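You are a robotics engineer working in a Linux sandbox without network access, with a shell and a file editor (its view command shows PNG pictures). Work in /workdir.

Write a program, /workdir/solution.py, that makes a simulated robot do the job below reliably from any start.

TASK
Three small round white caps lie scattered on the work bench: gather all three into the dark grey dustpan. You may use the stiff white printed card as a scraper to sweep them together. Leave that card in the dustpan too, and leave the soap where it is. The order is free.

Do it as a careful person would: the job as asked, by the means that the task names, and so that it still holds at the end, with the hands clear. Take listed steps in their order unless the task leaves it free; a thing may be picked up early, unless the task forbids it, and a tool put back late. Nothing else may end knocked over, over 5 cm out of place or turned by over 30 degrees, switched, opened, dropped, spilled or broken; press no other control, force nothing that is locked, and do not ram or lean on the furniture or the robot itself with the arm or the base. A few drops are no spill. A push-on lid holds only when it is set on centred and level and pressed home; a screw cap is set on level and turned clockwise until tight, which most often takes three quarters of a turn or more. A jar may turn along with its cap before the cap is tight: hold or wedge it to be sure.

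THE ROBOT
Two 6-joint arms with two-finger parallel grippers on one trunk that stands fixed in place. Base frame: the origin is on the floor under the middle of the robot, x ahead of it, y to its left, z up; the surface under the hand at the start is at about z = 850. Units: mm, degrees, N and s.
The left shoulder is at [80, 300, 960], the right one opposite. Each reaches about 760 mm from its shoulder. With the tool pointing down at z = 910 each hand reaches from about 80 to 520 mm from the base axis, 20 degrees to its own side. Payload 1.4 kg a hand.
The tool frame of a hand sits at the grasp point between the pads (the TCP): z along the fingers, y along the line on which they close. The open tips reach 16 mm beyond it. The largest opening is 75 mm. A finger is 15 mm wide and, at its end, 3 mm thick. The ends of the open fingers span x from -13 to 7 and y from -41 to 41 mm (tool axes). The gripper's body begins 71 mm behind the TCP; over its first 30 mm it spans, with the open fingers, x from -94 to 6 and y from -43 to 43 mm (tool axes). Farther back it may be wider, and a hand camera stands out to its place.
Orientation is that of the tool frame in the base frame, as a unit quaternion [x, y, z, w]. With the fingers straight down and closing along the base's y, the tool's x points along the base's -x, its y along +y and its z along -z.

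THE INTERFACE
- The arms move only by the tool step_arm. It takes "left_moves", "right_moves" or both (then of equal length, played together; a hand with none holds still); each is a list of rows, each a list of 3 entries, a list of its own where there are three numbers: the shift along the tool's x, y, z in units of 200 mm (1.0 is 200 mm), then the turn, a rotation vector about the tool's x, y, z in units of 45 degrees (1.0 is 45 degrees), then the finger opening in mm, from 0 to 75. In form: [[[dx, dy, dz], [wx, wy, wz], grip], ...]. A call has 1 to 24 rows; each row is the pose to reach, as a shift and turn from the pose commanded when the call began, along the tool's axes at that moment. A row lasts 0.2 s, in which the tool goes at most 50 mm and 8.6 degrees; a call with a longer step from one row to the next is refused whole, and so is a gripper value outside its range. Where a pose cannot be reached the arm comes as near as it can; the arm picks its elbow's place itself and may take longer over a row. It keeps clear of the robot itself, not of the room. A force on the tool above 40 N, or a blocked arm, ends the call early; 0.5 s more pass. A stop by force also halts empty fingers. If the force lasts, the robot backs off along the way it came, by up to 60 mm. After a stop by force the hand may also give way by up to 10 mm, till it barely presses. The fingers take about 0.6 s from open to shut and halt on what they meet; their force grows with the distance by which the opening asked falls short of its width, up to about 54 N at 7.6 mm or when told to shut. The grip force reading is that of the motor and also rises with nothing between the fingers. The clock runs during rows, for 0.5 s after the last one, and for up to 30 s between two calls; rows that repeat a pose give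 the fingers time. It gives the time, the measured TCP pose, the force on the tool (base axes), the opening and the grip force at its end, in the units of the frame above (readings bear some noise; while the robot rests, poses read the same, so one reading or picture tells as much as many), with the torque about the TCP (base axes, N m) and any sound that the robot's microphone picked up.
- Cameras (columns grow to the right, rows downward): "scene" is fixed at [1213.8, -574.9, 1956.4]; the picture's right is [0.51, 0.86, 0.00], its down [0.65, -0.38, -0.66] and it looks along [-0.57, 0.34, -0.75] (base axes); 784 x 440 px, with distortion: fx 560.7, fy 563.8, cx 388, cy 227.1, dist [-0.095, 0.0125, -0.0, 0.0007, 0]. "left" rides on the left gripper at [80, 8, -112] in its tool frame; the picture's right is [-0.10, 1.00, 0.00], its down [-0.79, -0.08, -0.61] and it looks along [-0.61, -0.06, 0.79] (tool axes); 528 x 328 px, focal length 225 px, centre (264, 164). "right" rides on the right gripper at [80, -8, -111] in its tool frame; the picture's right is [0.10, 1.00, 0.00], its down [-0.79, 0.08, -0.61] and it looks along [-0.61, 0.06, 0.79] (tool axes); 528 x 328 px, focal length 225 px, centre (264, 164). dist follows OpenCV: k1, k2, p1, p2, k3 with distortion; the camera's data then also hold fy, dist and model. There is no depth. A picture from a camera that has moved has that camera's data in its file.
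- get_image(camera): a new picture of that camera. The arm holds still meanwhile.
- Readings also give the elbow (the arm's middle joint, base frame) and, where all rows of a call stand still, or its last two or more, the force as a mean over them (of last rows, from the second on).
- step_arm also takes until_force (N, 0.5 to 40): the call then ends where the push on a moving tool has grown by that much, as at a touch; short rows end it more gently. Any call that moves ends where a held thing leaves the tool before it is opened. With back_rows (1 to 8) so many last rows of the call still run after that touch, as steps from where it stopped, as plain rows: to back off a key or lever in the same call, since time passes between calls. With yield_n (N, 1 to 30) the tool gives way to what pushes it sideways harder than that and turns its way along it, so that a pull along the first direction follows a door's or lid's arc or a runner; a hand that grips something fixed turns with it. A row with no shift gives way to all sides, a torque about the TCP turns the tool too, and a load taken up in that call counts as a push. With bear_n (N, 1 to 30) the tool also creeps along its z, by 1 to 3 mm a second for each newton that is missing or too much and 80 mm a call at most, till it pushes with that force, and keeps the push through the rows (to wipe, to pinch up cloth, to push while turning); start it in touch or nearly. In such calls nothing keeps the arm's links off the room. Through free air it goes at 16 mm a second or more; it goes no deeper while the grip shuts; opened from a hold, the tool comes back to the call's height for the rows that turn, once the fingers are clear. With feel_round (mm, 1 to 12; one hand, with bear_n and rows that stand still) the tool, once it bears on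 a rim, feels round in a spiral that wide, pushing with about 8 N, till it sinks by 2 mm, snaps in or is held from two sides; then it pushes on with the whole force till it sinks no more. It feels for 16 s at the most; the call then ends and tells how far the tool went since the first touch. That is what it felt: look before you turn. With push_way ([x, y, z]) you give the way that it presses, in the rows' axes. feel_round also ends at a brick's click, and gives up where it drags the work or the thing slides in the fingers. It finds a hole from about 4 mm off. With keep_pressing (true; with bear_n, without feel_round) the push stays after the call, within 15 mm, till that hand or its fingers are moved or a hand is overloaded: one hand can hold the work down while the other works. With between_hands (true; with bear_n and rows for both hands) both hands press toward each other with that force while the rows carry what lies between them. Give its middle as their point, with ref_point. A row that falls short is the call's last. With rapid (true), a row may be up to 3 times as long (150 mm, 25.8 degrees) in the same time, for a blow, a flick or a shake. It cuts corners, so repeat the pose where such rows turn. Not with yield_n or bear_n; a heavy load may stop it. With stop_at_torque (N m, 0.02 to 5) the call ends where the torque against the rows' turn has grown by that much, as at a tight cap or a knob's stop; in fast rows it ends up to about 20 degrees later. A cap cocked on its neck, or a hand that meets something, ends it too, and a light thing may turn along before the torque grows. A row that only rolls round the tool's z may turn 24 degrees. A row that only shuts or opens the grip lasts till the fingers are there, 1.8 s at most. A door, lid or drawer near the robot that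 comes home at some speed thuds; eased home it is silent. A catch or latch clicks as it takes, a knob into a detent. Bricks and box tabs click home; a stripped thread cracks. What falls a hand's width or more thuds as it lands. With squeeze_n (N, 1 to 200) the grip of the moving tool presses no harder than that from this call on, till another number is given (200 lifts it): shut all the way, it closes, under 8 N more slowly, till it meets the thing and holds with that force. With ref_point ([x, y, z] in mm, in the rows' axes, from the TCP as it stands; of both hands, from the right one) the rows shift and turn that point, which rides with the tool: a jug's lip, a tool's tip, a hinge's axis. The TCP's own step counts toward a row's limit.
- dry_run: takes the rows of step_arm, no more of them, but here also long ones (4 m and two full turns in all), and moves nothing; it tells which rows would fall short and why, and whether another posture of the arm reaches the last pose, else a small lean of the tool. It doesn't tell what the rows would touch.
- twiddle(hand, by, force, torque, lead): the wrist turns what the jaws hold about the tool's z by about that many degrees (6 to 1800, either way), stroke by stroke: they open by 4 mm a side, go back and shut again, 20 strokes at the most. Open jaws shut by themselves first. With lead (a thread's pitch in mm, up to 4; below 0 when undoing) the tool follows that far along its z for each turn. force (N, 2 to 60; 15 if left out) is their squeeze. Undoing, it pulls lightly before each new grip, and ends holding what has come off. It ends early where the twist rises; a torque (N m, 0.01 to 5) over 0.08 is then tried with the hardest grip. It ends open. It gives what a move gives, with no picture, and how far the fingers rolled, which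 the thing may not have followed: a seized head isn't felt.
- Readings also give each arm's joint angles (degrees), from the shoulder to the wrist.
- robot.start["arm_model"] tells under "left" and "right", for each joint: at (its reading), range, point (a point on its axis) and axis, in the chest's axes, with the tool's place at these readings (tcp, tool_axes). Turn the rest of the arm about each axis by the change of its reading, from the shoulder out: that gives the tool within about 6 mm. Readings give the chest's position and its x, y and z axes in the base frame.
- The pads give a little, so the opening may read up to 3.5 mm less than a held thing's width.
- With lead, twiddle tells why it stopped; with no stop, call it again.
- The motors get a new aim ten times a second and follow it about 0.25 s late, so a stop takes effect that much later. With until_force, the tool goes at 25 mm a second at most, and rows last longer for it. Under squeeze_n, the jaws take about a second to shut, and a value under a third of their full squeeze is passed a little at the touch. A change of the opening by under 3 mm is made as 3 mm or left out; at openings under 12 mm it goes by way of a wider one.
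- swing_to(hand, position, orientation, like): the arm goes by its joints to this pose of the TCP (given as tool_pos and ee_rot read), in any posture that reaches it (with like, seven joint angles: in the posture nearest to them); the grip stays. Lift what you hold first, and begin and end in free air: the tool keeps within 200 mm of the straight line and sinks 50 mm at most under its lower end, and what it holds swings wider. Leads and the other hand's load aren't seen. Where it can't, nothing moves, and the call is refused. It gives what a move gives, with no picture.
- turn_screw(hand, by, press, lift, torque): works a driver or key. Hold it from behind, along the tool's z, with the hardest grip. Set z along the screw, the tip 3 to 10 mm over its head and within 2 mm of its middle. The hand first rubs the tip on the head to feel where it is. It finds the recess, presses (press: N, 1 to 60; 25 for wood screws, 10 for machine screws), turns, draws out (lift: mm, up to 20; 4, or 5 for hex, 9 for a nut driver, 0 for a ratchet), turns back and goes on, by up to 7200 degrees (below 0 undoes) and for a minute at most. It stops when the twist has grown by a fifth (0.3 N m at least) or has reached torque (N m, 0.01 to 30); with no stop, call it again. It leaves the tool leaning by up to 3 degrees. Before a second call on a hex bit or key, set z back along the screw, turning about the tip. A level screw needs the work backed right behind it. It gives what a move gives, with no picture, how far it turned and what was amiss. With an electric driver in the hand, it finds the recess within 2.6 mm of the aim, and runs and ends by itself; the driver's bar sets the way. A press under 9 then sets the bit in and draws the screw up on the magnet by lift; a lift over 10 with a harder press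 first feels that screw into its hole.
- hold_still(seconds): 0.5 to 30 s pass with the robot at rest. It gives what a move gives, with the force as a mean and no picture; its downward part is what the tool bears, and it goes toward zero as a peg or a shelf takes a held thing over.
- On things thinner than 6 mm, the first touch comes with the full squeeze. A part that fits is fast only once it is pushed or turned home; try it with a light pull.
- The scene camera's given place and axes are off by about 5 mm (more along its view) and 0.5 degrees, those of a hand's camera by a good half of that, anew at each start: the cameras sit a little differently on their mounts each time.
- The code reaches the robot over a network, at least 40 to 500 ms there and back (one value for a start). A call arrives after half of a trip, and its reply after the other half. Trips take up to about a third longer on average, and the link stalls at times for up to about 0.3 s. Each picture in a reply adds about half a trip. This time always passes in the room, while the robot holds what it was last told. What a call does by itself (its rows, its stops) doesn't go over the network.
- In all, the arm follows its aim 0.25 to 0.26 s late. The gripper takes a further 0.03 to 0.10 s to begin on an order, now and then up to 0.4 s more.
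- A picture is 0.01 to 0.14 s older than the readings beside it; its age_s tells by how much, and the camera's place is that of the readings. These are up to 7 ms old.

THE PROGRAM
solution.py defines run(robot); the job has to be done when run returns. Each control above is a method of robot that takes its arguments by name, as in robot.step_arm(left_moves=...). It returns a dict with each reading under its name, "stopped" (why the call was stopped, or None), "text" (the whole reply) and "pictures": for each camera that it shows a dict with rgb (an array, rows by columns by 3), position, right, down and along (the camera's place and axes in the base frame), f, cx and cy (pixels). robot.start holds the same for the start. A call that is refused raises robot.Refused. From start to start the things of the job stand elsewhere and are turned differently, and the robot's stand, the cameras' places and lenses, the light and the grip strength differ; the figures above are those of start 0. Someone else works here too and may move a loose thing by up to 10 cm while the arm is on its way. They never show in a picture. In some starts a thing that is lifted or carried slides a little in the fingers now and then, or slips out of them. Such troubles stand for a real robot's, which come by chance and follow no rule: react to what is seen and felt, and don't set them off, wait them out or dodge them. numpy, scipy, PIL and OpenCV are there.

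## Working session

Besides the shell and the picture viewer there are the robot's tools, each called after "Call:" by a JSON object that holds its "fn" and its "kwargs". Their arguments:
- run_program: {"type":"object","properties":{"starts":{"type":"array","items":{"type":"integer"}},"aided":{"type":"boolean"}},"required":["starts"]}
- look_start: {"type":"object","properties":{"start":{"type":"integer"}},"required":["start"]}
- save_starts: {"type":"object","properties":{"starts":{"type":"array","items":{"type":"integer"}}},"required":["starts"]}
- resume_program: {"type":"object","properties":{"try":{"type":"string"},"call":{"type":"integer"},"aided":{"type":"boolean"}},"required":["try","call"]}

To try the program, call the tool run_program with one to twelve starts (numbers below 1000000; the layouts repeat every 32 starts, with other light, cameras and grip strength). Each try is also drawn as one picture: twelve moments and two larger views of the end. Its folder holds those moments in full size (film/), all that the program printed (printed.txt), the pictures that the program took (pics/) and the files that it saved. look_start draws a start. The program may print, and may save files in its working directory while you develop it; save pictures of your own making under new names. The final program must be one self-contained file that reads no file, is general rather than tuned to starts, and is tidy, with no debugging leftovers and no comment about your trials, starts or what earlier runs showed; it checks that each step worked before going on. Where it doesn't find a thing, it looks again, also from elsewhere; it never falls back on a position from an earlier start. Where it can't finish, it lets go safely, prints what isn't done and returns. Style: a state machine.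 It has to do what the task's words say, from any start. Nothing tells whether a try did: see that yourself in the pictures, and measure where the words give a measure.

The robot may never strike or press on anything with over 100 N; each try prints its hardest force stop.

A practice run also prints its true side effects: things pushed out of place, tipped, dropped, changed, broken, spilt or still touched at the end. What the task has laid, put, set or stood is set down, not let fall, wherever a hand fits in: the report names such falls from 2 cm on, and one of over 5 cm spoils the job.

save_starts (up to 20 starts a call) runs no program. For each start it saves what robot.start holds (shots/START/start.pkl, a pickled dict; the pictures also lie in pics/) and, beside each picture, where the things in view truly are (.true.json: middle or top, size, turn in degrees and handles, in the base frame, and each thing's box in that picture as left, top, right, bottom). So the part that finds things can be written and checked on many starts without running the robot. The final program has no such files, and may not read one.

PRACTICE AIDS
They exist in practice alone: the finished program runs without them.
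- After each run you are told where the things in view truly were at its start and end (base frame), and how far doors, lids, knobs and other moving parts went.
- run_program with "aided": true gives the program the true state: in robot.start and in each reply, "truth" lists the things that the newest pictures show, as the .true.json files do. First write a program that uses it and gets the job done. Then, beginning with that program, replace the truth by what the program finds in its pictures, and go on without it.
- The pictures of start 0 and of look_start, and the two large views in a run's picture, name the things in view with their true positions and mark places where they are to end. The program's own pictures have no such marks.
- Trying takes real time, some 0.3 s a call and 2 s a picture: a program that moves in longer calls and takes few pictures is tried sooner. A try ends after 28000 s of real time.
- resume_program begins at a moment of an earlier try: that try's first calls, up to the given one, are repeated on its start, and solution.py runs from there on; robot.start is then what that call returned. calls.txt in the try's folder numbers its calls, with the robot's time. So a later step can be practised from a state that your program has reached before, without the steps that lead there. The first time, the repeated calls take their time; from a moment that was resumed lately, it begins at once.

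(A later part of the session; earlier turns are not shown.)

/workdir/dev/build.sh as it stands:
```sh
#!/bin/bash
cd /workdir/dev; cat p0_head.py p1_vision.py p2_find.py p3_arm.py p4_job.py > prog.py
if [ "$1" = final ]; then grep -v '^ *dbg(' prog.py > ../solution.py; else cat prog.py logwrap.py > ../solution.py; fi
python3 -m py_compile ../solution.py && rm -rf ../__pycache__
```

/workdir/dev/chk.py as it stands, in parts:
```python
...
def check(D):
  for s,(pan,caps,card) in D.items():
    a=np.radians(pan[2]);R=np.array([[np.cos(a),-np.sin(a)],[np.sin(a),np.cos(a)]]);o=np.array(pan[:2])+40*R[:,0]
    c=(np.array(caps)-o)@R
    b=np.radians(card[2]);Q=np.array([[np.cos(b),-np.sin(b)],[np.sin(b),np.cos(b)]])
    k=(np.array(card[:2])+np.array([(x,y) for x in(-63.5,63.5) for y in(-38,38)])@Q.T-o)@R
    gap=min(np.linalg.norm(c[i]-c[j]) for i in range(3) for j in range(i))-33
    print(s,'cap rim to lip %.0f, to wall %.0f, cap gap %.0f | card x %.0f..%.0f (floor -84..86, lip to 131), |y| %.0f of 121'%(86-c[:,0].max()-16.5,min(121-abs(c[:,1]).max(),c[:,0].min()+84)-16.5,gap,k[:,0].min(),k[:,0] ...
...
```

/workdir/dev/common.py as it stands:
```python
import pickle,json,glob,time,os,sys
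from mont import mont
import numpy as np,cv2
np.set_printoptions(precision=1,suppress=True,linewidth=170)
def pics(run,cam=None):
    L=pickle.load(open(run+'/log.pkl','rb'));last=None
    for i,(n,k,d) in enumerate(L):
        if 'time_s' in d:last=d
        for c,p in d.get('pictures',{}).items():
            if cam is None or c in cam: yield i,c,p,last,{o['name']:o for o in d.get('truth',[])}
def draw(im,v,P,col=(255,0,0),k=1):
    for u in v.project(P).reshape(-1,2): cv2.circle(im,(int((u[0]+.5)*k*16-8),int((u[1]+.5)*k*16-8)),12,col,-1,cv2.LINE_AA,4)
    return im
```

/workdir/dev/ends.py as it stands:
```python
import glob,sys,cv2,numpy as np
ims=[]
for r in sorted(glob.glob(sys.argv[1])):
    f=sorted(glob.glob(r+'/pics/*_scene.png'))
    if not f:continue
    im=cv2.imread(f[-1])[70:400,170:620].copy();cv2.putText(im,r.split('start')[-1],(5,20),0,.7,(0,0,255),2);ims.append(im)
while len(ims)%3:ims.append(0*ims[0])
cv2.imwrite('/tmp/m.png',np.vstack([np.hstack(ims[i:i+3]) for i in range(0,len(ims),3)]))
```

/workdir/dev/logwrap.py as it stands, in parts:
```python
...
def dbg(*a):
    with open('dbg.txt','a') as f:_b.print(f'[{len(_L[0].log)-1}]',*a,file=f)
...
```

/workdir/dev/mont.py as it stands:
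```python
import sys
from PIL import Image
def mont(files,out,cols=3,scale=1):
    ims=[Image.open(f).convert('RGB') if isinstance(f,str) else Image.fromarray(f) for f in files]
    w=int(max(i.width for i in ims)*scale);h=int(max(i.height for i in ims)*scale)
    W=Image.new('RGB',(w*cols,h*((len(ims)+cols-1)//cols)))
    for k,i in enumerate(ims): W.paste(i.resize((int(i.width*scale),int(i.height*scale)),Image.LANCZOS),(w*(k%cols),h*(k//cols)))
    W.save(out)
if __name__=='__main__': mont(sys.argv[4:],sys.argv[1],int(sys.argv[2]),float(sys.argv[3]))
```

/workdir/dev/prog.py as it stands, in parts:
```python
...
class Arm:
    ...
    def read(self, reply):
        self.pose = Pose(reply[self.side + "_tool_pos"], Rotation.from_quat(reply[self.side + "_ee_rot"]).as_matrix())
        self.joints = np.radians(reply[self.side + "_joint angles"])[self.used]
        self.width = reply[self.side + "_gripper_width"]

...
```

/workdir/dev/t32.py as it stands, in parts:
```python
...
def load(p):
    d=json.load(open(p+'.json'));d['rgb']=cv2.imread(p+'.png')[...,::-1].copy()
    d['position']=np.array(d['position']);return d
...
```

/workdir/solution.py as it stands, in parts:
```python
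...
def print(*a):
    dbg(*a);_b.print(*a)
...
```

Call:
{"fn": "run_program", "kwargs": {"starts": [137,119,127]}}

```text
start 137: the program ran to its end; ended at 237 s after 148 calls; force stops 0; side effects: none; picture: runs/034_start137/film.png
truly, at the start (base frame, mm): lime shampoo cap middle [360.0, 20.0, 860.0], turned 90.0 degrees; dustpan middle [431.0, -234.0, 882.0], turned -95.0 degrees; gummy bottle cap middle [510.0, 170.0, 860.0], turned 90.0 degrees; musk shampoo cap middle [380.0, 140.0, 860.0], turned 90.0 degrees; shelf care card middle [500.0, 30.0, 914.0], turned 90.0 degrees; self-inking stamp middle [620.0, -470.0, 894.0], turned -90.0 degrees; stamp's sprung foot middle [620.0, -470.0, 869.0], slid to -0.0 (shut 0.0, open 12.0); dusty rose soap pack middle [680.0, 245.0, 879.0], turned 90.0 degrees; shea soap box middle [500.0, 30.0, 882.0], turned 90.0 degrees; sticky herbal soap pack middle [680.0, -130.0, 878.0], turned 90.0 degrees; dusty lemon soap pack middle [690.0, 130.0, 878.0], turned 90.0 degrees; dusty aqua soap pack middle [670.0, 0.0, 878.0], turned 90.0 degrees; scan key middle [800.0, -370.0, 879.0], slid to -0.0 (shut 0.0, open 2.0)
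truly, at the end (base frame, mm): lime shampoo cap middle [407.0, -300.0, 864.0], turned 44.0 degrees; dustpan middle [433.0, -230.0, 882.0], turned -96.0 degrees; gummy bottle cap middle [382.0, -240.0, 864.0], turned 99.0 degrees; musk shampoo cap middle [343.0, -287.0, 864.0], turned 8.0 degrees; shelf care card middle [478.0, -294.0, 854.0], turned 84.0 degrees
truly, parts that move: stamp's sprung foot slides from 0 (shut) to 12 (open) mm: -0 at the start, -0 to -0 on the way, -0 at the end; scan key slides from 0 (shut) to 2 (open) mm: -0 at the start, -0 to -0 on the way, -0 at the end; kitchen scale tare button slides from 0 (shut) to 2 (open) mm: -0 at the start, -0 to -0 on the way, -0 at the end
set_cap: emulated slip
Done: the three caps and the card lie in the dustpan.

start 119: the program ran to its end; ended at 258 s after 172 calls; force stops 0; side effects: none; picture: runs/034_start119/film.png
truly, at the start (base frame, mm): lime shampoo cap middle [410.0, 70.0, 860.0], turned 90.0 degrees; dustpan middle [502.0, -262.0, 882.0], turned 87.0 degrees; gummy bottle cap middle [560.0, 220.0, 860.0], turned 90.0 degrees; musk shampoo cap middle [430.0, 190.0, 860.0], turned 90.0 degrees; shelf care card middle [550.0, 80.0, 914.0], turned 90.0 degrees; shea soap box middle [550.0, 80.0, 882.0], turned 90.0 degrees; self-inking stamp middle [670.0, -420.0, 894.0], turned -90.0 degrees; stamp's sprung foot middle [670.0, -420.0, 869.0], slid to -0.0 (shut 0.0, open 12.0); dusty rose soap pack middle [730.0, 295.0, 879.0], turned 90.0 degrees; dusty lemon soap pack middle [740.0, 180.0, 878.0], turned 90.0 degrees; sticky herbal soap pack middle [730.0, -80.0, 878.0], turned 90.0 degrees; dusty aqua soap pack middle [720.0, 50.0, 878.0], turned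 90.0 degrees
truly, at the end (base frame, mm): lime shampoo cap middle [488.0, -191.0, 864.0], turned 60.0 degrees; dustpan middle [500.0, -262.0, 882.0], turned 87.0 degrees; gummy bottle cap middle [451.0, -241.0, 864.0], turned -63.0 degrees; musk shampoo cap middle [421.0, -185.0, 864.0], turned -3.0 degrees; shelf care card middle [556.0, -208.0, 854.0], turned 87.0 degrees
truly, parts that move: stamp's sprung foot slides from 0 (shut) to 12 (open) mm: -0 at the start, -0 to -0 on the way, -0 at the end; scan key slides from 0 (shut) to 2 (open) mm: -0 at the start, -0 to -0 on the way, -0 at the end; kitchen scale tare button slides from 0 (shut) to 2 (open) mm: -0 at the start, -0 to -0 on the way, -0 at the end; spray bottle trigger turns from 0 (shut) to 20 (open) degrees: -0 at the start, -0 to -0 on the way, -0 at the end
set_cap: emulated slip
Done: the three caps and the card lie in the dustpan.

start 127: the program ran to its end; ended at 297 s after 188 calls; force stops 0; side effects: none; picture: runs/034_start127/film.png
truly, at the start (base frame, mm): lime shampoo cap middle [460.0, -30.0, 860.0], turned 90.0 degrees; dustpan middle [517.0, -321.0, 882.0], turned 108.0 degrees; gummy bottle cap middle [610.0, 120.0, 860.0], turned 90.0 degrees; musk shampoo cap middle [480.0, 90.0, 860.0], turned 90.0 degrees; shelf care card middle [600.0, -20.0, 914.0], turned 90.0 degrees; shea soap box middle [600.0, -20.0, 882.0], turned 90.0 degrees; dusty rose soap pack middle [780.0, 195.0, 879.0], turned 90.0 degrees
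truly, at the end (base frame, mm): lime shampoo cap middle [480.0, -257.0, 864.0], turned 41.0 degrees; dustpan middle [517.0, -320.0, 882.0], turned 108.0 degrees; gummy bottle cap middle [464.0, -314.0, 864.0], turned -37.0 degrees; musk shampoo cap middle [415.0, -280.0, 864.0], turned 70.0 degrees; shelf care card middle [550.0, -256.0, 854.0], turned 107.0 degrees
truly, parts that move: stamp's sprung foot slides from 0 (shut) to 12 (open) mm: -0 at the start, -0 to -0 on the way, -0 at the end; scan key slides from 0 (shut) to 2 (open) mm: -0 at the start, -0 to -0 on the way, -0 at the end; kitchen scale tare button slides from 0 (shut) to 2 (open) mm: -0 at the start, -0 to -0 on the way, -0 at the end
follow_pan: the dustpan is not where it was
follow_pan: the dustpan is not where it was
set_cap: emulated slip
Done: the three caps and the card lie in the dustpan.
```

```bash
cd /workdir/dev; grep -h 'follow\|FAULT\|^\[[0-9]*\] pan' ../runs/034_start127/dbg.txt; cat > t38.py <<'E'
from prog import *
from common import *
import re
r='../runs/034_start127'
L=pickle.load(open(r+'/log.pkl','rb'))
idx=[int(m.group(1)) for m in re.finditer(r'\[(\d+)\] follow ',open(r+'/dbg.txt').read())]
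ims=[L[i][2]['pictures']['scene']['rgb'] for i in idx]
cv2.imwrite('/tmp/m.png',cv2.cvtColor(np.vstack(ims),cv2.COLOR_RGB2BGR))
E
python3 t38.py
```

```text
[7] pan 0.94 [ 509.6 -288.7  850. ] 108.08513666730047
[21] FAULT pan
[22] STATE follow_pan
[24] follow 0.61 [22.8 41.3  0. ] -187.5309174350885
[24] follow_pan: the dustpan is not where it was
[32] pan 0.94 [ 509.9 -288.5  850. ] 108.13267156071105
[54] pan 1.01 [ 509.7 -288.6  850. ] 108.24877288790066
[66] FAULT pan
[67] STATE follow_pan
[69] follow 0.74 [24.9 41.2  0. ] -188.64713779615317
[69] follow_pan: the dustpan is not where it was
[77] pan 1.00 [ 509.6 -288.5  850. ] 108.21754167551525
[102] pan 1.01 [ 510.4 -287.6  850.1] 108.28600208726715
[114] FAULT slip cap [460.9  -5.3 919. ]
[120] pan 1.01 [ 510.4 -287.6  850. ] 108.30008452027606
[143] pan 1.01 [ 509.6 -288.   850. ] 108.21078127771868
[163] pan 1.01 [ 509.6 -288.   850. ] 108.22986887352818
[188] pan 1.01 [ 509.7 -288.   850. ] 108.1922373519593
```

View /tmp/m.png

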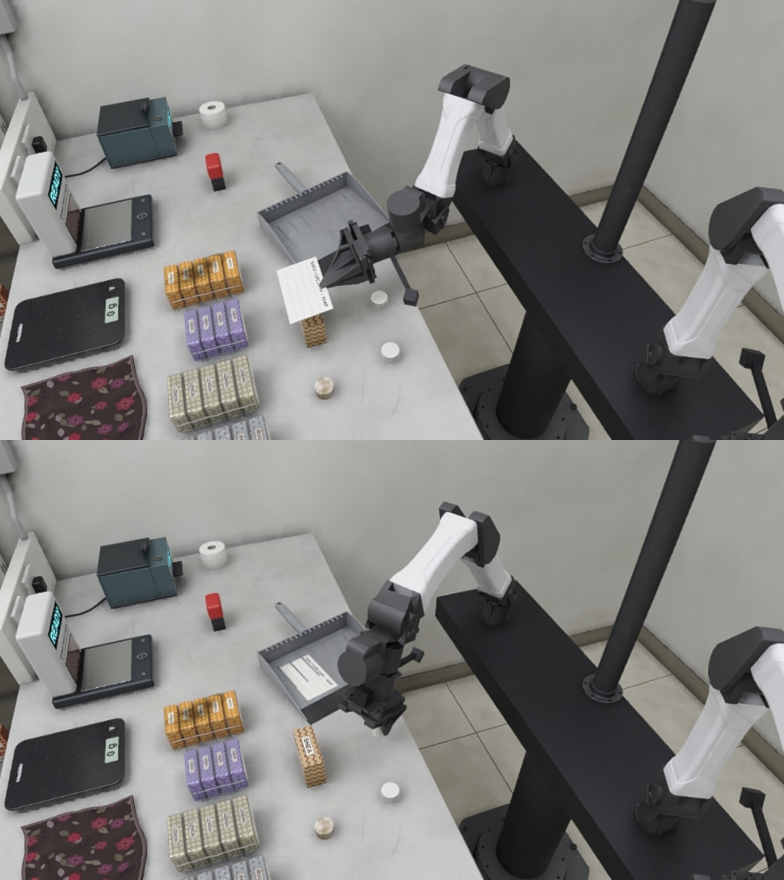

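```bash
cd /workdir/dev; ./build.sh final; cp ../solution.py attic/final_v5.py; grep -c dbg ../solution.py; awk 'length>120' ../solution.py | wc -l; wc -l ../solution.py; python3 -m pyflakes ../solution.py 2>&1 | head; python3 - <<'E'
import ast,re,collections
s=open('/workdir/solution.py').read()
t=ast.parse(s)
names=set()
for n in ast.walk(t):
    if isinstance(n,(ast.FunctionDef,ast.ClassDef)):names.add(n.name)
    if isinstance(n,ast.Name) and isinstance(n.ctx,ast.Store):names.add(n.id)
    if isinstance(n,ast.Attribute) and isinstance(n.ctx,ast.Store):names.add(n.attr)
print([n for n in names if len(re.findall(r'\b'+n+r'\b',s))<2])
print(re.findall(r'open\(|truth|pickle|imwrite',s))
E
grep -n '#' ../solution.py; tail -45 ../solution.py
```

```text
0
0
1427 ../solution.py
python3.13: No module named pyflakes
['__matmul__']
[]
21:# The dustpan's frame: origin on the bench under the middle of its floor, x toward the lip.
32:# ---------------------------------------------------------------- geometry
114:# ---------------------------------------------------------------- shapes: each solid is given by its 2 x 2 x 2 corners
163:# ---------------------------------------------------------------- outlines: edges (start, end, sign)
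164:# Sign 1: brighter on the left as seen, -1: on the right, 0: either.
224:# ---------------------------------------------------------------- seeing
575:# ---------------------------------------------------------------- moving
595:        # What this arm reads at a place, less what the scene camera tells of it.
753:# ---------------------------------------------------------------- planning, in the scene camera's frame
967:# ---------------------------------------------------------------- the job
988:        # [score, foot] of what may be caps; where caps were set down; where a close look found none.
990:        # Places that a hand has looked at from above; tool poses at which something went wrong.
992:        # The load ("card" or "cap"), its pose in the tool, how it was taken, and the way it has come (as read).
1012:    # ------------------------------------------------------------ what is known
1119:    # ------------------------------------------------------------ shared moves
1181:    # ------------------------------------------------------------ states
1321:        # A hand that friction holds short of its command creeps on while the fingers shut, so the lead is taken out.
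    def recover(self):
        arm = self.arm
        self.snags.append(arm.aim.shifted(-arm.offset))
        if self.load and self.still_holds():
            return self.put_back
        self.load = None
        if arm.aim.p[2] < BENCH + 90:
            arm.set_grip(*[arm.grip or CAP_RELEASE] * 3)
            arm.move(arm.aim.backed(45), step=12)
        return self.look_round

    def put_back(self):
        """Returns the load by the way that it came."""
        self.go_back(15)
        self.arm.reach(self.way[0], step=6)
        self.let_go(CARD_OPEN if self.load == "card" else CAP_RELEASE)
        return self.look_round

    def put_down(self):
        """Where the way back is barred: sinks to the bench or to the first touch, and lets go there."""
        arm = self.arm
        depth = arm.pose.p[2] - self.way[0].p[2] + SOAP_H * (self.load == "card")
        with contextlib.suppress(Interrupted):
            arm.play([(pose, 0) for pose in trace([arm.aim, arm.aim.shifted(-depth * UP)], 12)], until_force=20)
        self.let_go(CARD_RELEASE if self.load == "card" else CAP_RELEASE)

    def finish(self):
        for step in (self.put_back, self.put_down):
            if self.load:
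                self.attempt(step)
        for arm in (self.right, self.left):
            self.attempt(arm.park)
        undone = [] if self.left.parked() and self.right.parked() else ["the hands are not clear"]
        if self.pan is None:
            undone.append("the dustpan was not found")
        else:
            if len(self.caps(True)) < CAPS:
                undone.append(f"the dustpan shows {len(self.caps(True))} of the {CAPS} caps")
            if self.card is None or not in_pan(self.pan, self.card.p):
                undone.append("the dustpan does not show the card")
        print(f"Not done: {'; '.join(undone)}." if undone else "Done: the three caps and the card lie in the dustpan.")


def run(robot):
    Job(robot).run()
```

Call:
{"fn": "run_program", "kwargs": {"starts": [142,143,144,145,146,148,149,150,151,152,153,154]}}

```text
start 142: the program ran to its end; ended at 212 s after 118 calls; force stops 0; side effects: none; picture: runs/035_start142/film.png
truly, at the start (base frame, mm): lime shampoo cap middle [460.0, -30.0, 860.0], turned 90.0 degrees; dustpan middle [499.0, -350.0, 882.0], turned 93.0 degrees; gummy bottle cap middle [610.0, 120.0, 860.0], turned 90.0 degrees; musk shampoo cap middle [480.0, 90.0, 860.0], turned 90.0 degrees; shelf care card middle [600.0, -20.0, 914.0], turned 90.0 degrees; shea soap box middle [600.0, -20.0, 882.0], turned 90.0 degrees; self-inking stamp middle [720.0, -520.0, 894.0], turned -90.0 degrees; stamp's sprung foot middle [720.0, -520.0, 869.0], slid to -0.0 (shut 0.0, open 12.0); dusty rose soap pack middle [780.0, 195.0, 879.0], turned 90.0 degrees; sticky herbal soap pack middle [780.0, -180.0, 878.0], turned 90.0 degrees; dusty aqua soap pack middle [770.0, -50.0, 878.0], turned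 90.0 degrees
truly, at the end (base frame, mm): lime shampoo cap middle [490.0, -279.0, 864.0], turned 64.0 degrees; dustpan middle [498.0, -351.0, 882.0], turned 93.0 degrees; gummy bottle cap middle [462.0, -336.0, 864.0], turned -35.0 degrees; musk shampoo cap middle [426.0, -283.0, 864.0], turned 47.0 degrees; shelf care card middle [559.0, -290.0, 854.0], turned 90.0 degrees
truly, parts that move: stamp's sprung foot slides from 0 (shut) to 12 (open) mm: -0 at the start, -0 to -0 on the way, -0 at the end; scan key slides from 0 (shut) to 2 (open) mm: -0 at the start, -0 to -0 on the way, -0 at the end; kitchen scale tare button slides from 0 (shut) to 2 (open) mm: -0 at the start, -0 to -0 on the way, -0 at the end
Done: the three caps and the card lie in the dustpan.

start 143: the program ran to its end; ended at 218 s after 135 calls; force stops 0; side effects: none; picture: runs/035_start143/film.png
truly, at the start (base frame, mm): lime shampoo cap middle [460.0, -30.0, 860.0], turned 90.0 degrees; dustpan middle [550.0, -358.0, 882.0], turned 90.0 degrees; gummy bottle cap middle [610.0, 120.0, 860.0], turned 90.0 degrees; musk shampoo cap middle [480.0, 90.0, 860.0], turned 90.0 degrees; shelf care card middle [600.0, -20.0, 914.0], turned 90.0 degrees; shea soap box middle [600.0, -20.0, 882.0], turned 90.0 degrees; dusty rose soap pack middle [780.0, 195.0, 879.0], turned 90.0 degrees; dusty lemon soap pack middle [790.0, 80.0, 878.0], turned 90.0 degrees
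truly, at the end (base frame, mm): lime shampoo cap middle [532.0, -287.0, 864.0], turned 56.0 degrees; dustpan middle [551.0, -359.0, 882.0], turned 90.0 degrees; gummy bottle cap middle [520.0, -338.0, 864.0], turned -59.0 degrees; musk shampoo cap middle [487.0, -307.0, 864.0], turned 65.0 degrees; shelf care card middle [602.0, -302.0, 854.0], turned 86.0 degrees
truly, parts that move: stamp's sprung foot slides from 0 (shut) to 12 (open) mm: -0 at the start, -0 to -0 on the way, -0 at the end; scan key slides from 0 (shut) to 2 (open) mm: -0 at the start, -0 to -0 on the way, -0 at the end; kitchen scale tare button slides from 0 (shut) to 2 (open) mm: -0 at the start, -0 to -0 on the way, -0 at the end
take_cap: the arm has fallen short
Done: the three caps and the card lie in the dustpan.

start 144: the program ran to its end; ended at 223 s after 139 calls; force stops 0; side effects: none; picture: runs/035_start144/film.png
truly, at the start (base frame, mm): lime shampoo cap middle [410.0, 20.0, 860.0], turned 90.0 degrees; dustpan middle [479.0, -317.0, 882.0], turned 84.0 degrees; gummy bottle cap middle [560.0, 170.0, 860.0], turned 90.0 degrees; musk shampoo cap middle [430.0, 140.0, 860.0], turned 90.0 degrees; shelf care card middle [550.0, 30.0, 914.0], turned 90.0 degrees; shea soap box middle [550.0, 30.0, 882.0], turned 90.0 degrees; self-inking stamp middle [670.0, -470.0, 894.0], turned -90.0 degrees; stamp's sprung foot middle [670.0, -470.0, 869.0], slid to -0.0 (shut 0.0, open 12.0); dusty rose soap pack middle [730.0, 245.0, 879.0], turned 90.0 degrees; sticky herbal soap pack middle [730.0, -130.0, 878.0], turned 90.0 degrees; dusty lemon soap pack middle [740.0, 130.0, 878.0], turned 90.0 degrees; dusty aqua soap pack middle [720.0, 0.0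, 878.0], turned 90.0 degrees
truly, at the end (base frame, mm): lime shampoo cap middle [471.0, -249.0, 864.0], turned 52.0 degrees; dustpan middle [479.0, -317.0, 882.0], turned 84.0 degrees; gummy bottle cap middle [437.0, -292.0, 864.0], turned -70.0 degrees; musk shampoo cap middle [403.0, -242.0, 864.0], turned 44.0 degrees; shelf care card middle [535.0, -267.0, 854.0], turned 85.0 degrees
truly, parts that move: stamp's sprung foot slides from 0 (shut) to 12 (open) mm: -0 at the start, -0 to -0 on the way, -0 at the end
Done: the three caps and the card lie in the dustpan.

start 145: the program ran to its end; ended at 191 s after 118 calls; force stops 0; side effects: none; picture: runs/035_start145/film.png
truly, at the start (base frame, mm): lime shampoo cap middle [460.0, -30.0, 860.0], turned 90.0 degrees; dustpan middle [550.0, -367.0, 882.0], turned 95.0 degrees; gummy bottle cap middle [610.0, 120.0, 860.0], turned 90.0 degrees; musk shampoo cap middle [480.0, 90.0, 860.0], turned 90.0 degrees; shelf care card middle [600.0, -20.0, 914.0], turned 90.0 degrees; shea soap box middle [600.0, -20.0, 882.0], turned 90.0 degrees; dusty rose soap pack middle [780.0, 195.0, 879.0], turned 90.0 degrees; dusty lemon soap pack middle [790.0, 80.0, 878.0], turned 90.0 degrees
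truly, at the end (base frame, mm): lime shampoo cap middle [527.0, -299.0, 864.0], turned 57.0 degrees; dustpan middle [550.0, -369.0, 882.0], turned 95.0 degrees; gummy bottle cap middle [531.0, -351.0, 864.0], turned 3.0 degrees; musk shampoo cap middle [478.0, -322.0, 864.0], turned 61.0 degrees; shelf care card middle [600.0, -307.0, 854.0], turned 92.0 degrees
truly, parts that move: stamp's sprung foot slides from 0 (shut) to 12 (open) mm: -0 at the start, -0 to -0 on the way, -0 at the end; scan key slides from 0 (shut) to 2 (open) mm: -0 at the start, -0 to -0 on the way, -0 at the end; kitchen scale tare button slides from 0 (shut) to 2 (open) mm: -0 at the start, -0 to -0 on the way, -0 at the end; top pedestal drawer slides from 0 (shut) to 455 (open) mm: 0 at the start, 0 to 0 on the way, 0 at the end
Done: the three caps and the card lie in the dustpan.

start 146: the program ran to its end; ended at 220 s after 138 calls; force stops 0; side effects: none; picture: runs/035_start146/film.png
truly, at the start (base frame, mm): lime shampoo cap middle [410.0, 20.0, 860.0], turned 90.0 degrees; dustpan middle [476.0, -279.0, 882.0], turned 105.0 degrees; gummy bottle cap middle [560.0, 170.0, 860.0], turned 90.0 degrees; musk shampoo cap middle [430.0, 140.0, 860.0], turned 90.0 degrees; shelf care card middle [550.0, 30.0, 914.0], turned 90.0 degrees; shea soap box middle [550.0, 30.0, 882.0], turned 90.0 degrees; dusty rose soap pack middle [730.0, 245.0, 879.0], turned 90.0 degrees; dusty lemon soap pack middle [740.0, 130.0, 878.0], turned 90.0 degrees; self-inking stamp middle [670.0, -470.0, 894.0], turned -90.0 degrees; stamp's sprung foot middle [670.0, -470.0, 869.0], slid to -0.0 (shut 0.0, open 12.0); dusty aqua soap pack middle [720.0, 0.0, 878.0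], turned 90.0 degrees
truly, at the end (base frame, mm): lime shampoo cap middle [440.0, -210.0, 864.0], turned 62.0 degrees; dustpan middle [475.0, -276.0, 882.0], turned 105.0 degrees; gummy bottle cap middle [423.0, -268.0, 864.0], turned -38.0 degrees; musk shampoo cap middle [372.0, -228.0, 864.0], turned 41.0 degrees; shelf care card middle [512.0, -210.0, 854.0], turned 106.0 degrees
truly, parts that move: stamp's sprung foot slides from 0 (shut) to 12 (open) mm: -0 at the start, -0 to -0 on the way, -0 at the end; scan key slides from 0 (shut) to 2 (open) mm: -0 at the start, -0 to -0 on the way, -0 at the end
Done: the three caps and the card lie in the dustpan.

start 148: the program ran to its end; ended at 192 s after 114 calls; force stops 0; side effects: none; picture: runs/035_start148/film.png
truly, at the start (base frame, mm): lime shampoo cap middle [460.0, 20.0, 860.0], turned 90.0 degrees; dustpan middle [550.0, -308.0, 882.0], turned 90.0 degrees; gummy bottle cap middle [610.0, 170.0, 860.0], turned 90.0 degrees; musk shampoo cap middle [480.0, 140.0, 860.0], turned 90.0 degrees; shelf care card middle [600.0, 30.0, 914.0], turned 90.0 degrees; shea soap box middle [600.0, 30.0, 882.0], turned 90.0 degrees; dusty rose soap pack middle [780.0, 245.0, 879.0], turned 90.0 degrees; dusty lemon soap pack middle [790.0, 130.0, 878.0], turned 90.0 degrees; self-inking stamp middle [720.0, -470.0, 894.0], turned -90.0 degrees; stamp's sprung foot middle [720.0, -470.0, 869.0], slid to -0.0 (shut 0.0, open 12.0)
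truly, at the end (base frame, mm): lime shampoo cap middle [483.0, -239.0, 864.0], turned 60.0 degrees; dustpan middle [549.0, -307.0, 882.0], turned 90.0 degrees; gummy bottle cap middle [479.0, -280.0, 864.0], turned -39.0 degrees; musk shampoo cap middle [547.0, -286.0, 864.0], turned -24.0 degrees; shelf care card middle [577.0, -239.0, 854.0], turned 0.0 degrees
truly, parts that move: stamp's sprung foot slides from 0 (shut) to 12 (open) mm: -0 at the start, -0 to -0 on the way, -0 at the end; scan key slides from 0 (shut) to 2 (open) mm: -0 at the start, -0 to -0 on the way, -0 at the end
Done: the three caps and the card lie in the dustpan.

start 149: the program ran to its end; ended at 204 s after 139 calls; force stops 0; side effects: none; picture: runs/035_start149/film.png
truly, at the start (base frame, mm): lime shampoo cap middle [360.0, 70.0, 860.0], turned 90.0 degrees; dustpan middle [405.0, -298.0, 882.0], turned 90.0 degrees; gummy bottle cap middle [510.0, 220.0, 860.0], turned 90.0 degrees; musk shampoo cap middle [380.0, 190.0, 860.0], turned 90.0 degrees; shelf care card middle [500.0, 80.0, 914.0], turned 90.0 degrees; shea soap box middle [500.0, 80.0, 882.0], turned 90.0 degrees; dusty rose soap pack middle [680.0, 295.0, 879.0], turned 90.0 degrees; self-inking stamp middle [620.0, -420.0, 894.0], turned -90.0 degrees; stamp's sprung foot middle [620.0, -420.0, 869.0], slid to -0.0 (shut 0.0, open 12.0); dusty lemon soap pack middle [690.0, 180.0, 878.0], turned 90.0 degrees; sticky herbal soap pack middle [680.0, -80.0, 878.0], turned 90.0 degrees; dusty aqua soap pack middle [670.0, 50.0, 878.0], turned 90.0 degrees; wad of shrink film middle [800.0, 353.0, 855.0], its own corners [[783.0, 341.0, 850.0], [818.0, 384.0, 858.0], [827.0,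 362.0, 859.0], [775.0, 322.0, 852.0]], 24% lying open
truly, at the end (base frame, mm): lime shampoo cap middle [382.0, -225.0, 864.0], turned 50.0 degrees; dustpan middle [404.0, -296.0, 882.0], turned 89.0 degrees; gummy bottle cap middle [352.0, -276.0, 864.0], turned -97.0 degrees; musk shampoo cap middle [321.0, -225.0, 864.0], turned 35.0 degrees; shelf care card middle [454.0, -242.0, 854.0], turned 90.0 degrees
truly, parts that move: stamp's sprung foot slides from 0 (shut) to 12 (open) mm: -0 at the start, -0 to -0 on the way, -0 at the end; scan key slides from 0 (shut) to 2 (open) mm: -0 at the start, -0 to -0 on the way, -0 at the end
Done: the three caps and the card lie in the dustpan.

start 150: the program ran to its end; ended at 199 s after 121 calls; force stops 0; side effects: none; picture: runs/035_start150/film.png
truly, at the start (base frame, mm): lime shampoo cap middle [460.0, -30.0, 860.0], turned 90.0 degrees; dustpan middle [489.0, -374.0, 882.0], turned 85.0 degrees; gummy bottle cap middle [610.0, 120.0, 860.0], turned 90.0 degrees; musk shampoo cap middle [480.0, 90.0, 860.0], turned 90.0 degrees; shelf care card middle [600.0, -20.0, 914.0], turned 90.0 degrees; shea soap box middle [600.0, -20.0, 882.0], turned 90.0 degrees; self-inking stamp middle [720.0, -520.0, 894.0], turned -90.0 degrees; stamp's sprung foot middle [720.0, -520.0, 869.0], slid to -0.0 (shut 0.0, open 12.0); dusty rose soap pack middle [780.0, 195.0, 879.0], turned 90.0 degrees; sticky herbal soap pack middle [780.0, -180.0, 878.0], turned 90.0 degrees; dusty aqua soap pack middle [770.0, -50.0, 878.0], turned 90.0 degrees
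truly, at the end (base frame, mm): lime shampoo cap middle [478.0, -301.0, 864.0], turned 56.0 degrees; dustpan middle [488.0, -372.0, 882.0], turned 85.0 degrees; gummy bottle cap middle [438.0, -352.0, 864.0], turned 79.0 degrees; musk shampoo cap middle [410.0, -292.0, 864.0], turned 48.0 degrees; shelf care card middle [546.0, -319.0, 854.0], turned 83.0 degrees
truly, parts that move: stamp's sprung foot slides from 0 (shut) to 12 (open) mm: -0 at the start, -0 to -0 on the way, -0 at the end; scan key slides from 0 (shut) to 2 (open) mm: -0 at the start, -0 to -0 on the way, -0 at the end
Done: the three caps and the card lie in the dustpan.

start 151: the program ran to its end; ended at 218 s after 150 calls; force stops 0; side effects: none; picture: runs/035_start151/film.png
truly, at the start (base frame, mm): lime shampoo cap middle [410.0, 70.0, 860.0], turned 90.0 degrees; dustpan middle [502.0, -262.0, 882.0], turned 87.0 degrees; gummy bottle cap middle [560.0, 220.0, 860.0], turned 90.0 degrees; musk shampoo cap middle [430.0, 190.0, 860.0], turned 90.0 degrees; shelf care card middle [550.0, 80.0, 914.0], turned 90.0 degrees; shea soap box middle [550.0, 80.0, 882.0], turned 90.0 degrees; self-inking stamp middle [670.0, -420.0, 894.0], turned -90.0 degrees; stamp's sprung foot middle [670.0, -420.0, 869.0], slid to -0.0 (shut 0.0, open 12.0); dusty rose soap pack middle [730.0, 295.0, 879.0], turned 90.0 degrees; dusty lemon soap pack middle [740.0, 180.0, 878.0], turned 90.0 degrees; sticky herbal soap pack middle [730.0, -80.0, 878.0], turned 90.0 degrees; dusty aqua soap pack middle [720.0, 50.0, 878.0], turned 90.0 degrees
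truly, at the end (base frame, mm): lime shampoo cap middle [491.0, -194.0, 864.0], turned 58.0 degrees; dustpan middle [501.0, -262.0, 882.0], turned 87.0 degrees; gummy bottle cap middle [436.0, -245.0, 863.0], turned -115.0 degrees; musk shampoo cap middle [422.0, -186.0, 864.0], turned 22.0 degrees; shelf care card middle [553.0, -209.0, 854.0], turned 86.0 degrees
truly, parts that move: stamp's sprung foot slides from 0 (shut) to 12 (open) mm: -0 at the start, -0 to -0 on the way, -0 at the end; scan key slides from 0 (shut) to 2 (open) mm: -0 at the start, -0 to -0 on the way, -0 at the end; kitchen scale tare button slides from 0 (shut) to 2 (open) mm: -0 at the start, -0 to -0 on the way, -0 at the end
Done: the three caps and the card lie in the dustpan.

start 152: the program ran to its end; ended at 238 s after 133 calls; force stops 0; side effects: none; picture: runs/035_start152/film.png
truly, at the start (base frame, mm): lime shampoo cap middle [360.0, 70.0, 860.0], turned 90.0 degrees; dustpan middle [422.0, -235.0, 882.0], turned -75.0 degrees; gummy bottle cap middle [510.0, 220.0, 860.0], turned 90.0 degrees; musk shampoo cap middle [380.0, 190.0, 860.0], turned 90.0 degrees; shelf care card middle [500.0, 80.0, 914.0], turned 90.0 degrees; shea soap box middle [500.0, 80.0, 882.0], turned 90.0 degrees; self-inking stamp middle [620.0, -420.0, 894.0], turned -90.0 degrees; stamp's sprung foot middle [620.0, -420.0, 869.0], slid to -0.0 (shut 0.0, open 12.0); dusty rose soap pack middle [680.0, 295.0, 879.0], turned 90.0 degrees; dusty lemon soap pack middle [690.0, 180.0, 878.0], turned 90.0 degrees; sticky herbal soap pack middle [680.0, -80.0, 878.0], turned 90.0 degrees; dusty aqua soap pack middle [670.0, 50.0, 878.0], turned 90.0 degrees; scan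 key middle [800.0, -320.0, 879.0], slid to -0.0 (shut 0.0, open 2.0)
truly, at the end (base frame, mm): lime shampoo cap middle [422.0, -308.0, 864.0], turned 38.0 degrees; dustpan middle [423.0, -234.0, 882.0], turned -76.0 degrees; gummy bottle cap middle [377.0, -263.0, 864.0], turned 115.0 degrees; musk shampoo cap middle [358.0, -321.0, 864.0], turned 21.0 degrees; shelf care card middle [485.0, -281.0, 854.0], turned 103.0 degrees
truly, parts that move: stamp's sprung foot slides from 0 (shut) to 12 (open) mm: -0 at the start, -0 to -0 on the way, -0 at the end; scan key slides from 0 (shut) to 2 (open) mm: -0 at the start, -0 to -0 on the way, -0 at the end; print key slides from 0 (shut) to 2 (open) mm: -0 at the start, -0 to -0 on the way, -0 at the end; kitchen scale tare button slides from 0 (shut) to 2 (open) mm: -0 at the start, -0 to -0 on the way, -0 at the end; top pedestal drawer slides from 0 (shut) to 455 (open) mm: 0 at the start, 0 to 0 on the way, 0 at the end
Done: the three caps and the card lie in the dustpan.

start 153: the program ran to its end; ended at 208 s after 137 calls; force stops 0; side effects: none; picture: runs/035_start153/film.png
truly, at the start (base frame, mm): lime shampoo cap middle [460.0, 20.0, 860.0], turned 90.0 degrees; dustpan middle [550.0, -308.0, 882.0], turned 90.0 degrees; gummy bottle cap middle [610.0, 170.0, 860.0], turned 90.0 degrees; musk shampoo cap middle [480.0, 140.0, 860.0], turned 90.0 degrees; shelf care card middle [600.0, 30.0, 914.0], turned 90.0 degrees; shea soap box middle [600.0, 30.0, 882.0], turned 90.0 degrees; dusty rose soap pack middle [780.0, 245.0, 879.0], turned 90.0 degrees; dusty lemon soap pack middle [790.0, 130.0, 878.0], turned 90.0 degrees; self-inking stamp middle [720.0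, -470.0, 894.0], turned -90.0 degrees; stamp's sprung foot middle [720.0, -470.0, 869.0], slid to -0.0 (shut 0.0, open 12.0)
truly, at the end (base frame, mm): lime shampoo cap middle [530.0, -236.0, 864.0], turned 59.0 degrees; dustpan middle [549.0, -307.0, 882.0], turned 90.0 degrees; gummy bottle cap middle [502.0, -288.0, 864.0], turned 11.0 degrees; musk shampoo cap middle [467.0, -242.0, 864.0], turned 48.0 degrees; shelf care card middle [601.0, -252.0, 854.0], turned 89.0 degrees
truly, parts that move: stamp's sprung foot slides from 0 (shut) to 12 (open) mm: -0 at the start, -0 to -0 on the way, -0 at the end; scan key slides from 0 (shut) to 2 (open) mm: -0 at the start, -0 to -0 on the way, -0 at the end; kitchen scale tare button slides from 0 (shut) to 2 (open) mm: -0 at the start, -0 to -0 on the way, -0 at the end
Done: the three caps and the card lie in the dustpan.

start 154: the program ran to its end; ended at 238 s after 140 calls; force stops 0; side effects: none; picture: runs/035_start154/film.png
truly, at the start (base frame, mm): lime shampoo cap middle [410.0, 70.0, 860.0], turned 90.0 degrees; dustpan middle [500.0, -258.0, 882.0], turned 90.0 degrees; gummy bottle cap middle [560.0, 220.0, 860.0], turned 90.0 degrees; musk shampoo cap middle [430.0, 190.0, 860.0], turned 90.0 degrees; shelf care card middle [550.0, 80.0, 914.0], turned 90.0 degrees; shea soap box middle [550.0, 80.0, 882.0], turned 90.0 degrees; self-inking stamp middle [670.0, -420.0, 894.0], turned -90.0 degrees; stamp's sprung foot middle [670.0, -420.0, 869.0], slid to -0.0 (shut 0.0, open 12.0); dusty rose soap pack middle [730.0, 295.0, 879.0], turned 90.0 degrees; dusty lemon soap pack middle [740.0, 180.0, 878.0], turned 90.0 degrees; sticky herbal soap pack middle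 [730.0, -80.0, 878.0], turned 90.0 degrees; dusty aqua soap pack middle [720.0, 50.0, 878.0], turned 90.0 degrees
truly, at the end (base frame, mm): lime shampoo cap middle [477.0, -188.0, 864.0], turned 57.0 degrees; dustpan middle [496.0, -258.0, 882.0], turned 89.0 degrees; gummy bottle cap middle [451.0, -238.0, 864.0], turned -69.0 degrees; musk shampoo cap middle [411.0, -188.0, 864.0], turned 43.0 degrees; shelf care card middle [546.0, -203.0, 854.0], turned 90.0 degrees
truly, parts that move: stamp's sprung foot slides from 0 (shut) to 12 (open) mm: -0 at the start, -0 to -0 on the way, -0 at the end; scan key slides from 0 (shut) to 2 (open) mm: -0 at the start, -0 to -0 on the way, -0 at the end; kitchen scale tare button slides from 0 (shut) to 2 (open) mm: -0 at the start, -0 to -0 on the way, -0 at the end
Done: the three caps and the card lie in the dustpan.
```

```bash
cd /workdir/dev; python3 - <<'E'
from chk import check
check({
142:((498,-351,93),[(490,-279),(462,-336),(426,-283)],(559,-290,90)),
143:((551,-359,90),[(532,-287),(520,-338),(487,-307)],(602,-302,86)),
144:((479,-317,84),[(471,-249),(437,-292),(403,-242)],(535,-267,85)),
145:((550,-369,95),[(527,-299),(531,-351),(478,-322)],(600,-307,92)),
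146:((475,-276,105),[(440,-210),(423,-268),(372,-228)],(512,-210,106)),
148:((549,-307,90),[(483,-239),(479,-280),(547,-286)],(577,-239,0)),
149:((404,-296,89),[(382,-225),(352,-276),(321,-225)],(454,-242,90)),
150:((488,-372,85),[(478,-301),(438,-352),(410,-292)],(546,-319,83)),
151:((501,-262,87),[(491,-194),(436,-245),(422,-186)],(553,-209,86)),
152:((423,-234,-76),[(422,-308),(377,-263),(358,-321)],(485,-281,103)),
153:((549,-307,90),[(530,-236),(502,-288),(467,-242)],(601,-252,89)),
154:((496,-258,89),[(477,-188),(451,-238),(411,-188)],(546,-203,90))})
E
python3 ends.py '../runs/035*'; ls ../runs/035_start143; grep -n -i 'reach\|short' ../runs/035_start143/calls.txt | head; head -3 ../runs/035_start143/calls.txt
```

```text
142 cap rim to lip 37, to wall 36, cap gap 31 | card x -48..83 (floor -84..86, lip to 131), |y| 105 of 121
143 cap rim to lip 38, to wall 40, cap gap 12 | card x -49..83 (floor -84..86, lip to 131), |y| 93 of 121
144 cap rim to lip 43, to wall 21, cap gap 22 | card x -49..80 (floor -84..86, lip to 131), |y| 90 of 121
145 cap rim to lip 38, to wall 37, cap gap 19 | card x -48..83 (floor -84..86, lip to 131), |y| 96 of 121
146 cap rim to lip 36, to wall 17, cap gap 27 | card x -50..78 (floor -84..86, lip to 131), |y| 92 of 121
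148 cap rim to lip 42, to wall 34, cap gap 8 | card x -10..66 (floor -84..86, lip to 131), |y| 92 of 121
149 cap rim to lip 39, to wall 20, cap gap 26 | card x -49..79 (floor -84..86, lip to 131), |y| 88 of 121
150 cap rim to lip 37, to wall 20, cap gap 32 | card x -47..83 (floor -84..86, lip to 131), |y| 93 of 121
151 cap rim to lip 38, to wall 22, cap gap 28 | card x -49..80 (floor -84..86, lip to 131), |y| 88 of 121
152 cap rim to lip 38, to wall 20, cap gap 28 | card x -44..85 (floor -84..86, lip to 131), |y| 88 of 121
153 cap rim to lip 38, to wall 22, cap gap 25 | card x -49..79 (floor -84..86, lip to 131), |y| 91 of 121
154 cap rim to lip 40, to wall 18, cap gap 23 | card x -48..80 (floor -84..86, lip to 131), |y| 88 of 121
calls.txt
film
film.png
pics
printed.txt
solution.py
1 1.9 s step_arm
2 3.6 s swing_to
3 4.0 s get_image
```

View /tmp/m.png

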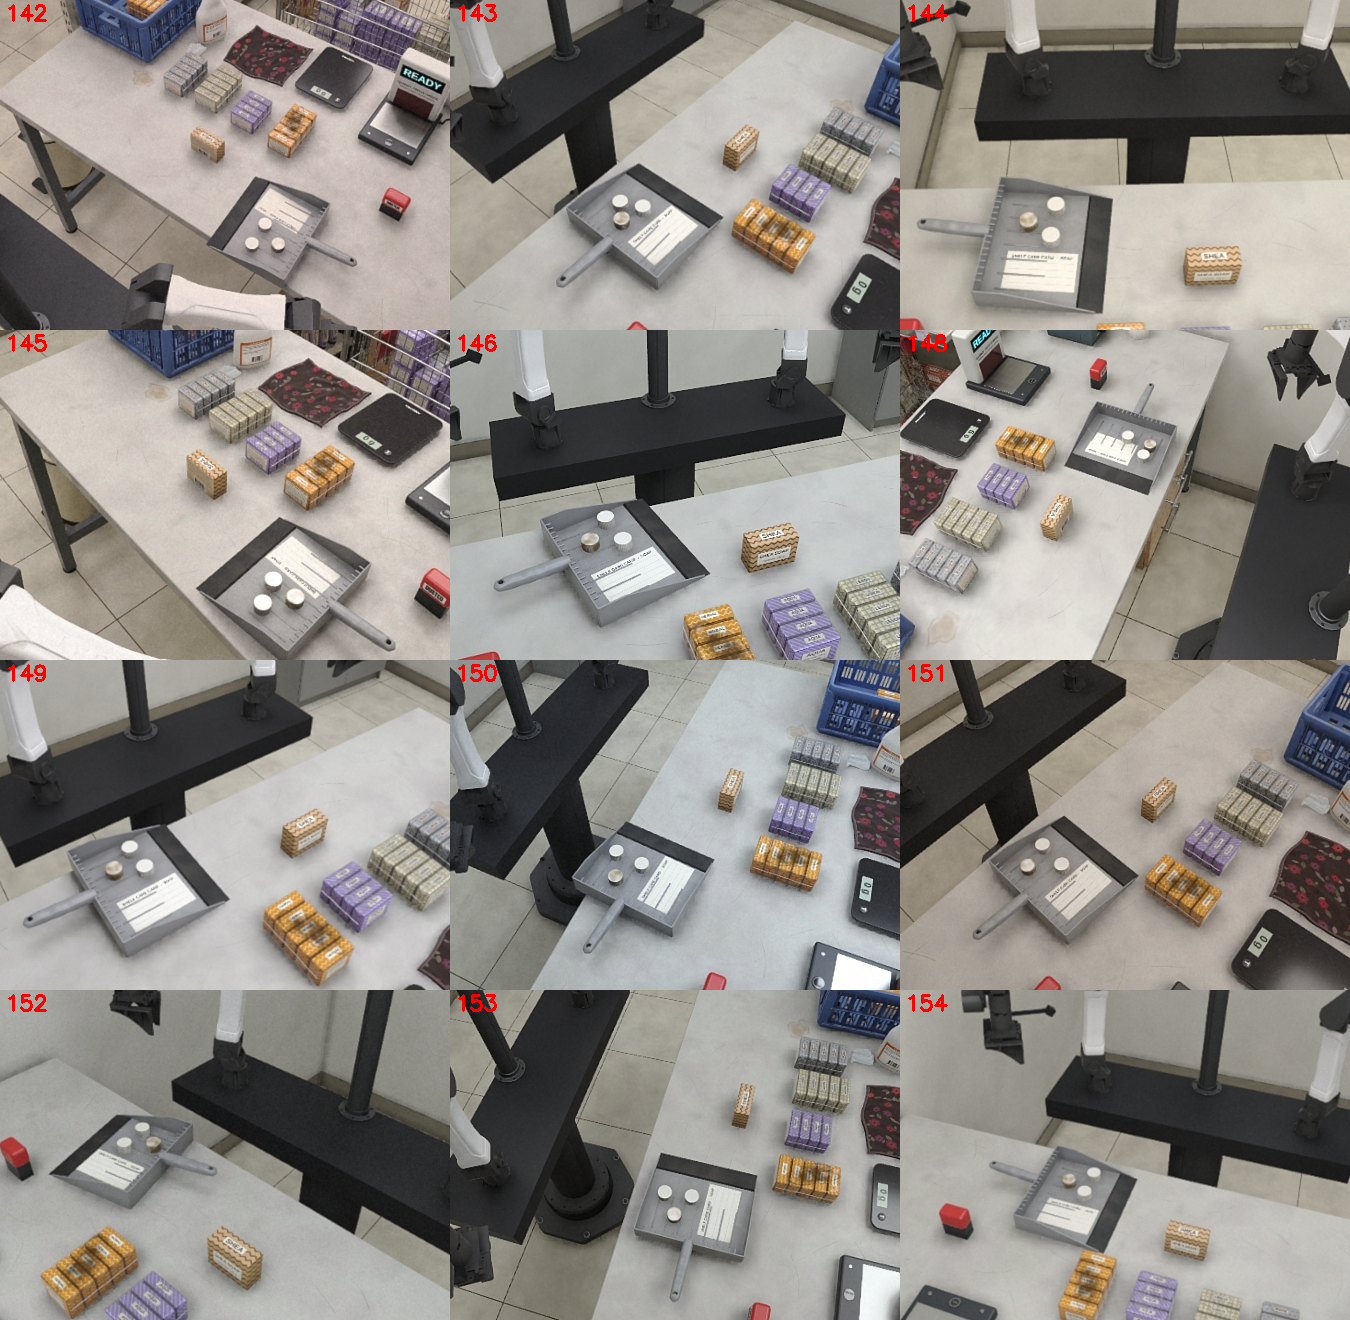

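```bash
cd /workdir/dev; ./build.sh; cat ../runs/035_start143/calls.txt | awk '{printf "%s:%s ",$1,$4}' | fold -w 200 | head -20
```

```text
1:step_arm 2:swing_to 3:get_image 4:step_arm 5:swing_to 6:get_image 7:get_image 8:swing_to 9:step_arm 10:get_image 11:step_arm 12:get_image 13:step_arm 14:step_arm 15:get_image 16:step_arm 17:step_arm
 18:get_image 19:get_image 20:step_arm 21:step_arm 22:get_image 23:step_arm 24:step_arm 25:step_arm 26:step_arm 27:step_arm 28:swing_to 29:get_image 30:swing_to 31:step_arm 32:get_image 33:step_arm 34
:get_image 35:step_arm 36:get_image 37:step_arm 38:get_image 39:step_arm 40:step_arm 41:get_image 42:step_arm 43:step_arm 44:get_image 45:get_image 46:step_arm 47:step_arm 48:step_arm 49:step_arm 50:g
et_image 51:step_arm 52:swing_to 53:get_image 54:swing_to 55:step_arm 56:get_image 57:step_arm 58:get_image 59:step_arm 60:get_image 61:step_arm 62:step_arm 63:get_image 64:step_arm 65:step_arm 66:get
_image 67:get_image 68:step_arm 69:step_arm 70:step_arm 71:step_arm 72:get_image 73:step_arm 74:swing_to 75:get_image 76:swing_to 77:step_arm 78:get_image 79:swing_to 80:step_arm 81:get_image 82:step_
arm 83:get_image 84:step_arm 85:get_image 86:step_arm 87:step_arm 88:step_arm 89:step_arm 90:swing_to 91:get_image 92:swing_to 93:step_arm 94:get_image 95:swing_to 96:step_arm 97:get_image 98:step_arm
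 99:get_image 100:step_arm 101:get_image 102:step_arm 103:step_arm 104:step_arm 105:step_arm 106:step_arm 107:step_arm 108:step_arm 109:step_arm 110:get_image 111:step_arm 112:swing_to 113:get_image 1
14:swing_to 115:step_arm 116:get_image 117:step_arm 118:get_image 119:step_arm 120:get_image 121:step_arm 122:step_arm 123:get_image 124:step_arm 125:step_arm 126:get_image 127:get_image 128:step_arm 
129:step_arm 130:step_arm 131:step_arm 132:get_image 133:step_arm 134:swing_to 135:get_image 
```

Call:
{"fn": "run_program", "kwargs": {"starts": [143]}}

```text
start 143: the program ran to its end; ended at 235 s after 152 calls; force stops 0; side effects: none; picture: runs/036_start143/film.png
truly, at the start (base frame, mm): lime shampoo cap middle [460.0, -30.0, 860.0], turned 90.0 degrees; dustpan middle [550.0, -358.0, 882.0], turned 90.0 degrees; gummy bottle cap middle [610.0, 120.0, 860.0], turned 90.0 degrees; musk shampoo cap middle [480.0, 90.0, 860.0], turned 90.0 degrees; shelf care card middle [600.0, -20.0, 914.0], turned 90.0 degrees; shea soap box middle [600.0, -20.0, 882.0], turned 90.0 degrees; dusty rose soap pack middle [780.0, 195.0, 879.0], turned 90.0 degrees; dusty lemon soap pack middle [790.0, 80.0, 878.0], turned 90.0 degrees
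truly, at the end (base frame, mm): lime shampoo cap middle [531.0, -286.0, 864.0], turned 56.0 degrees; dustpan middle [550.0, -358.0, 882.0], turned 90.0 degrees; gummy bottle cap middle [537.0, -336.0, 864.0], turned -105.0 degrees; musk shampoo cap middle [487.0, -308.0, 864.0], turned 65.0 degrees; shelf care card middle [601.0, -301.0, 854.0], turned 86.0 degrees
truly, parts that move: stamp's sprung foot slides from 0 (shut) to 12 (open) mm: -0 at the start, -0 to -0 on the way, -0 at the end; scan key slides from 0 (shut) to 2 (open) mm: -0 at the start, -0 to -0 on the way, -0 at the end; kitchen scale tare button slides from 0 (shut) to 2 (open) mm: -0 at the start, -0 to -0 on the way, -0 at the end
set_cap: the arm has fallen short
put_back: the arm has fallen short
Done: the three caps and the card lie in the dustpan.
```

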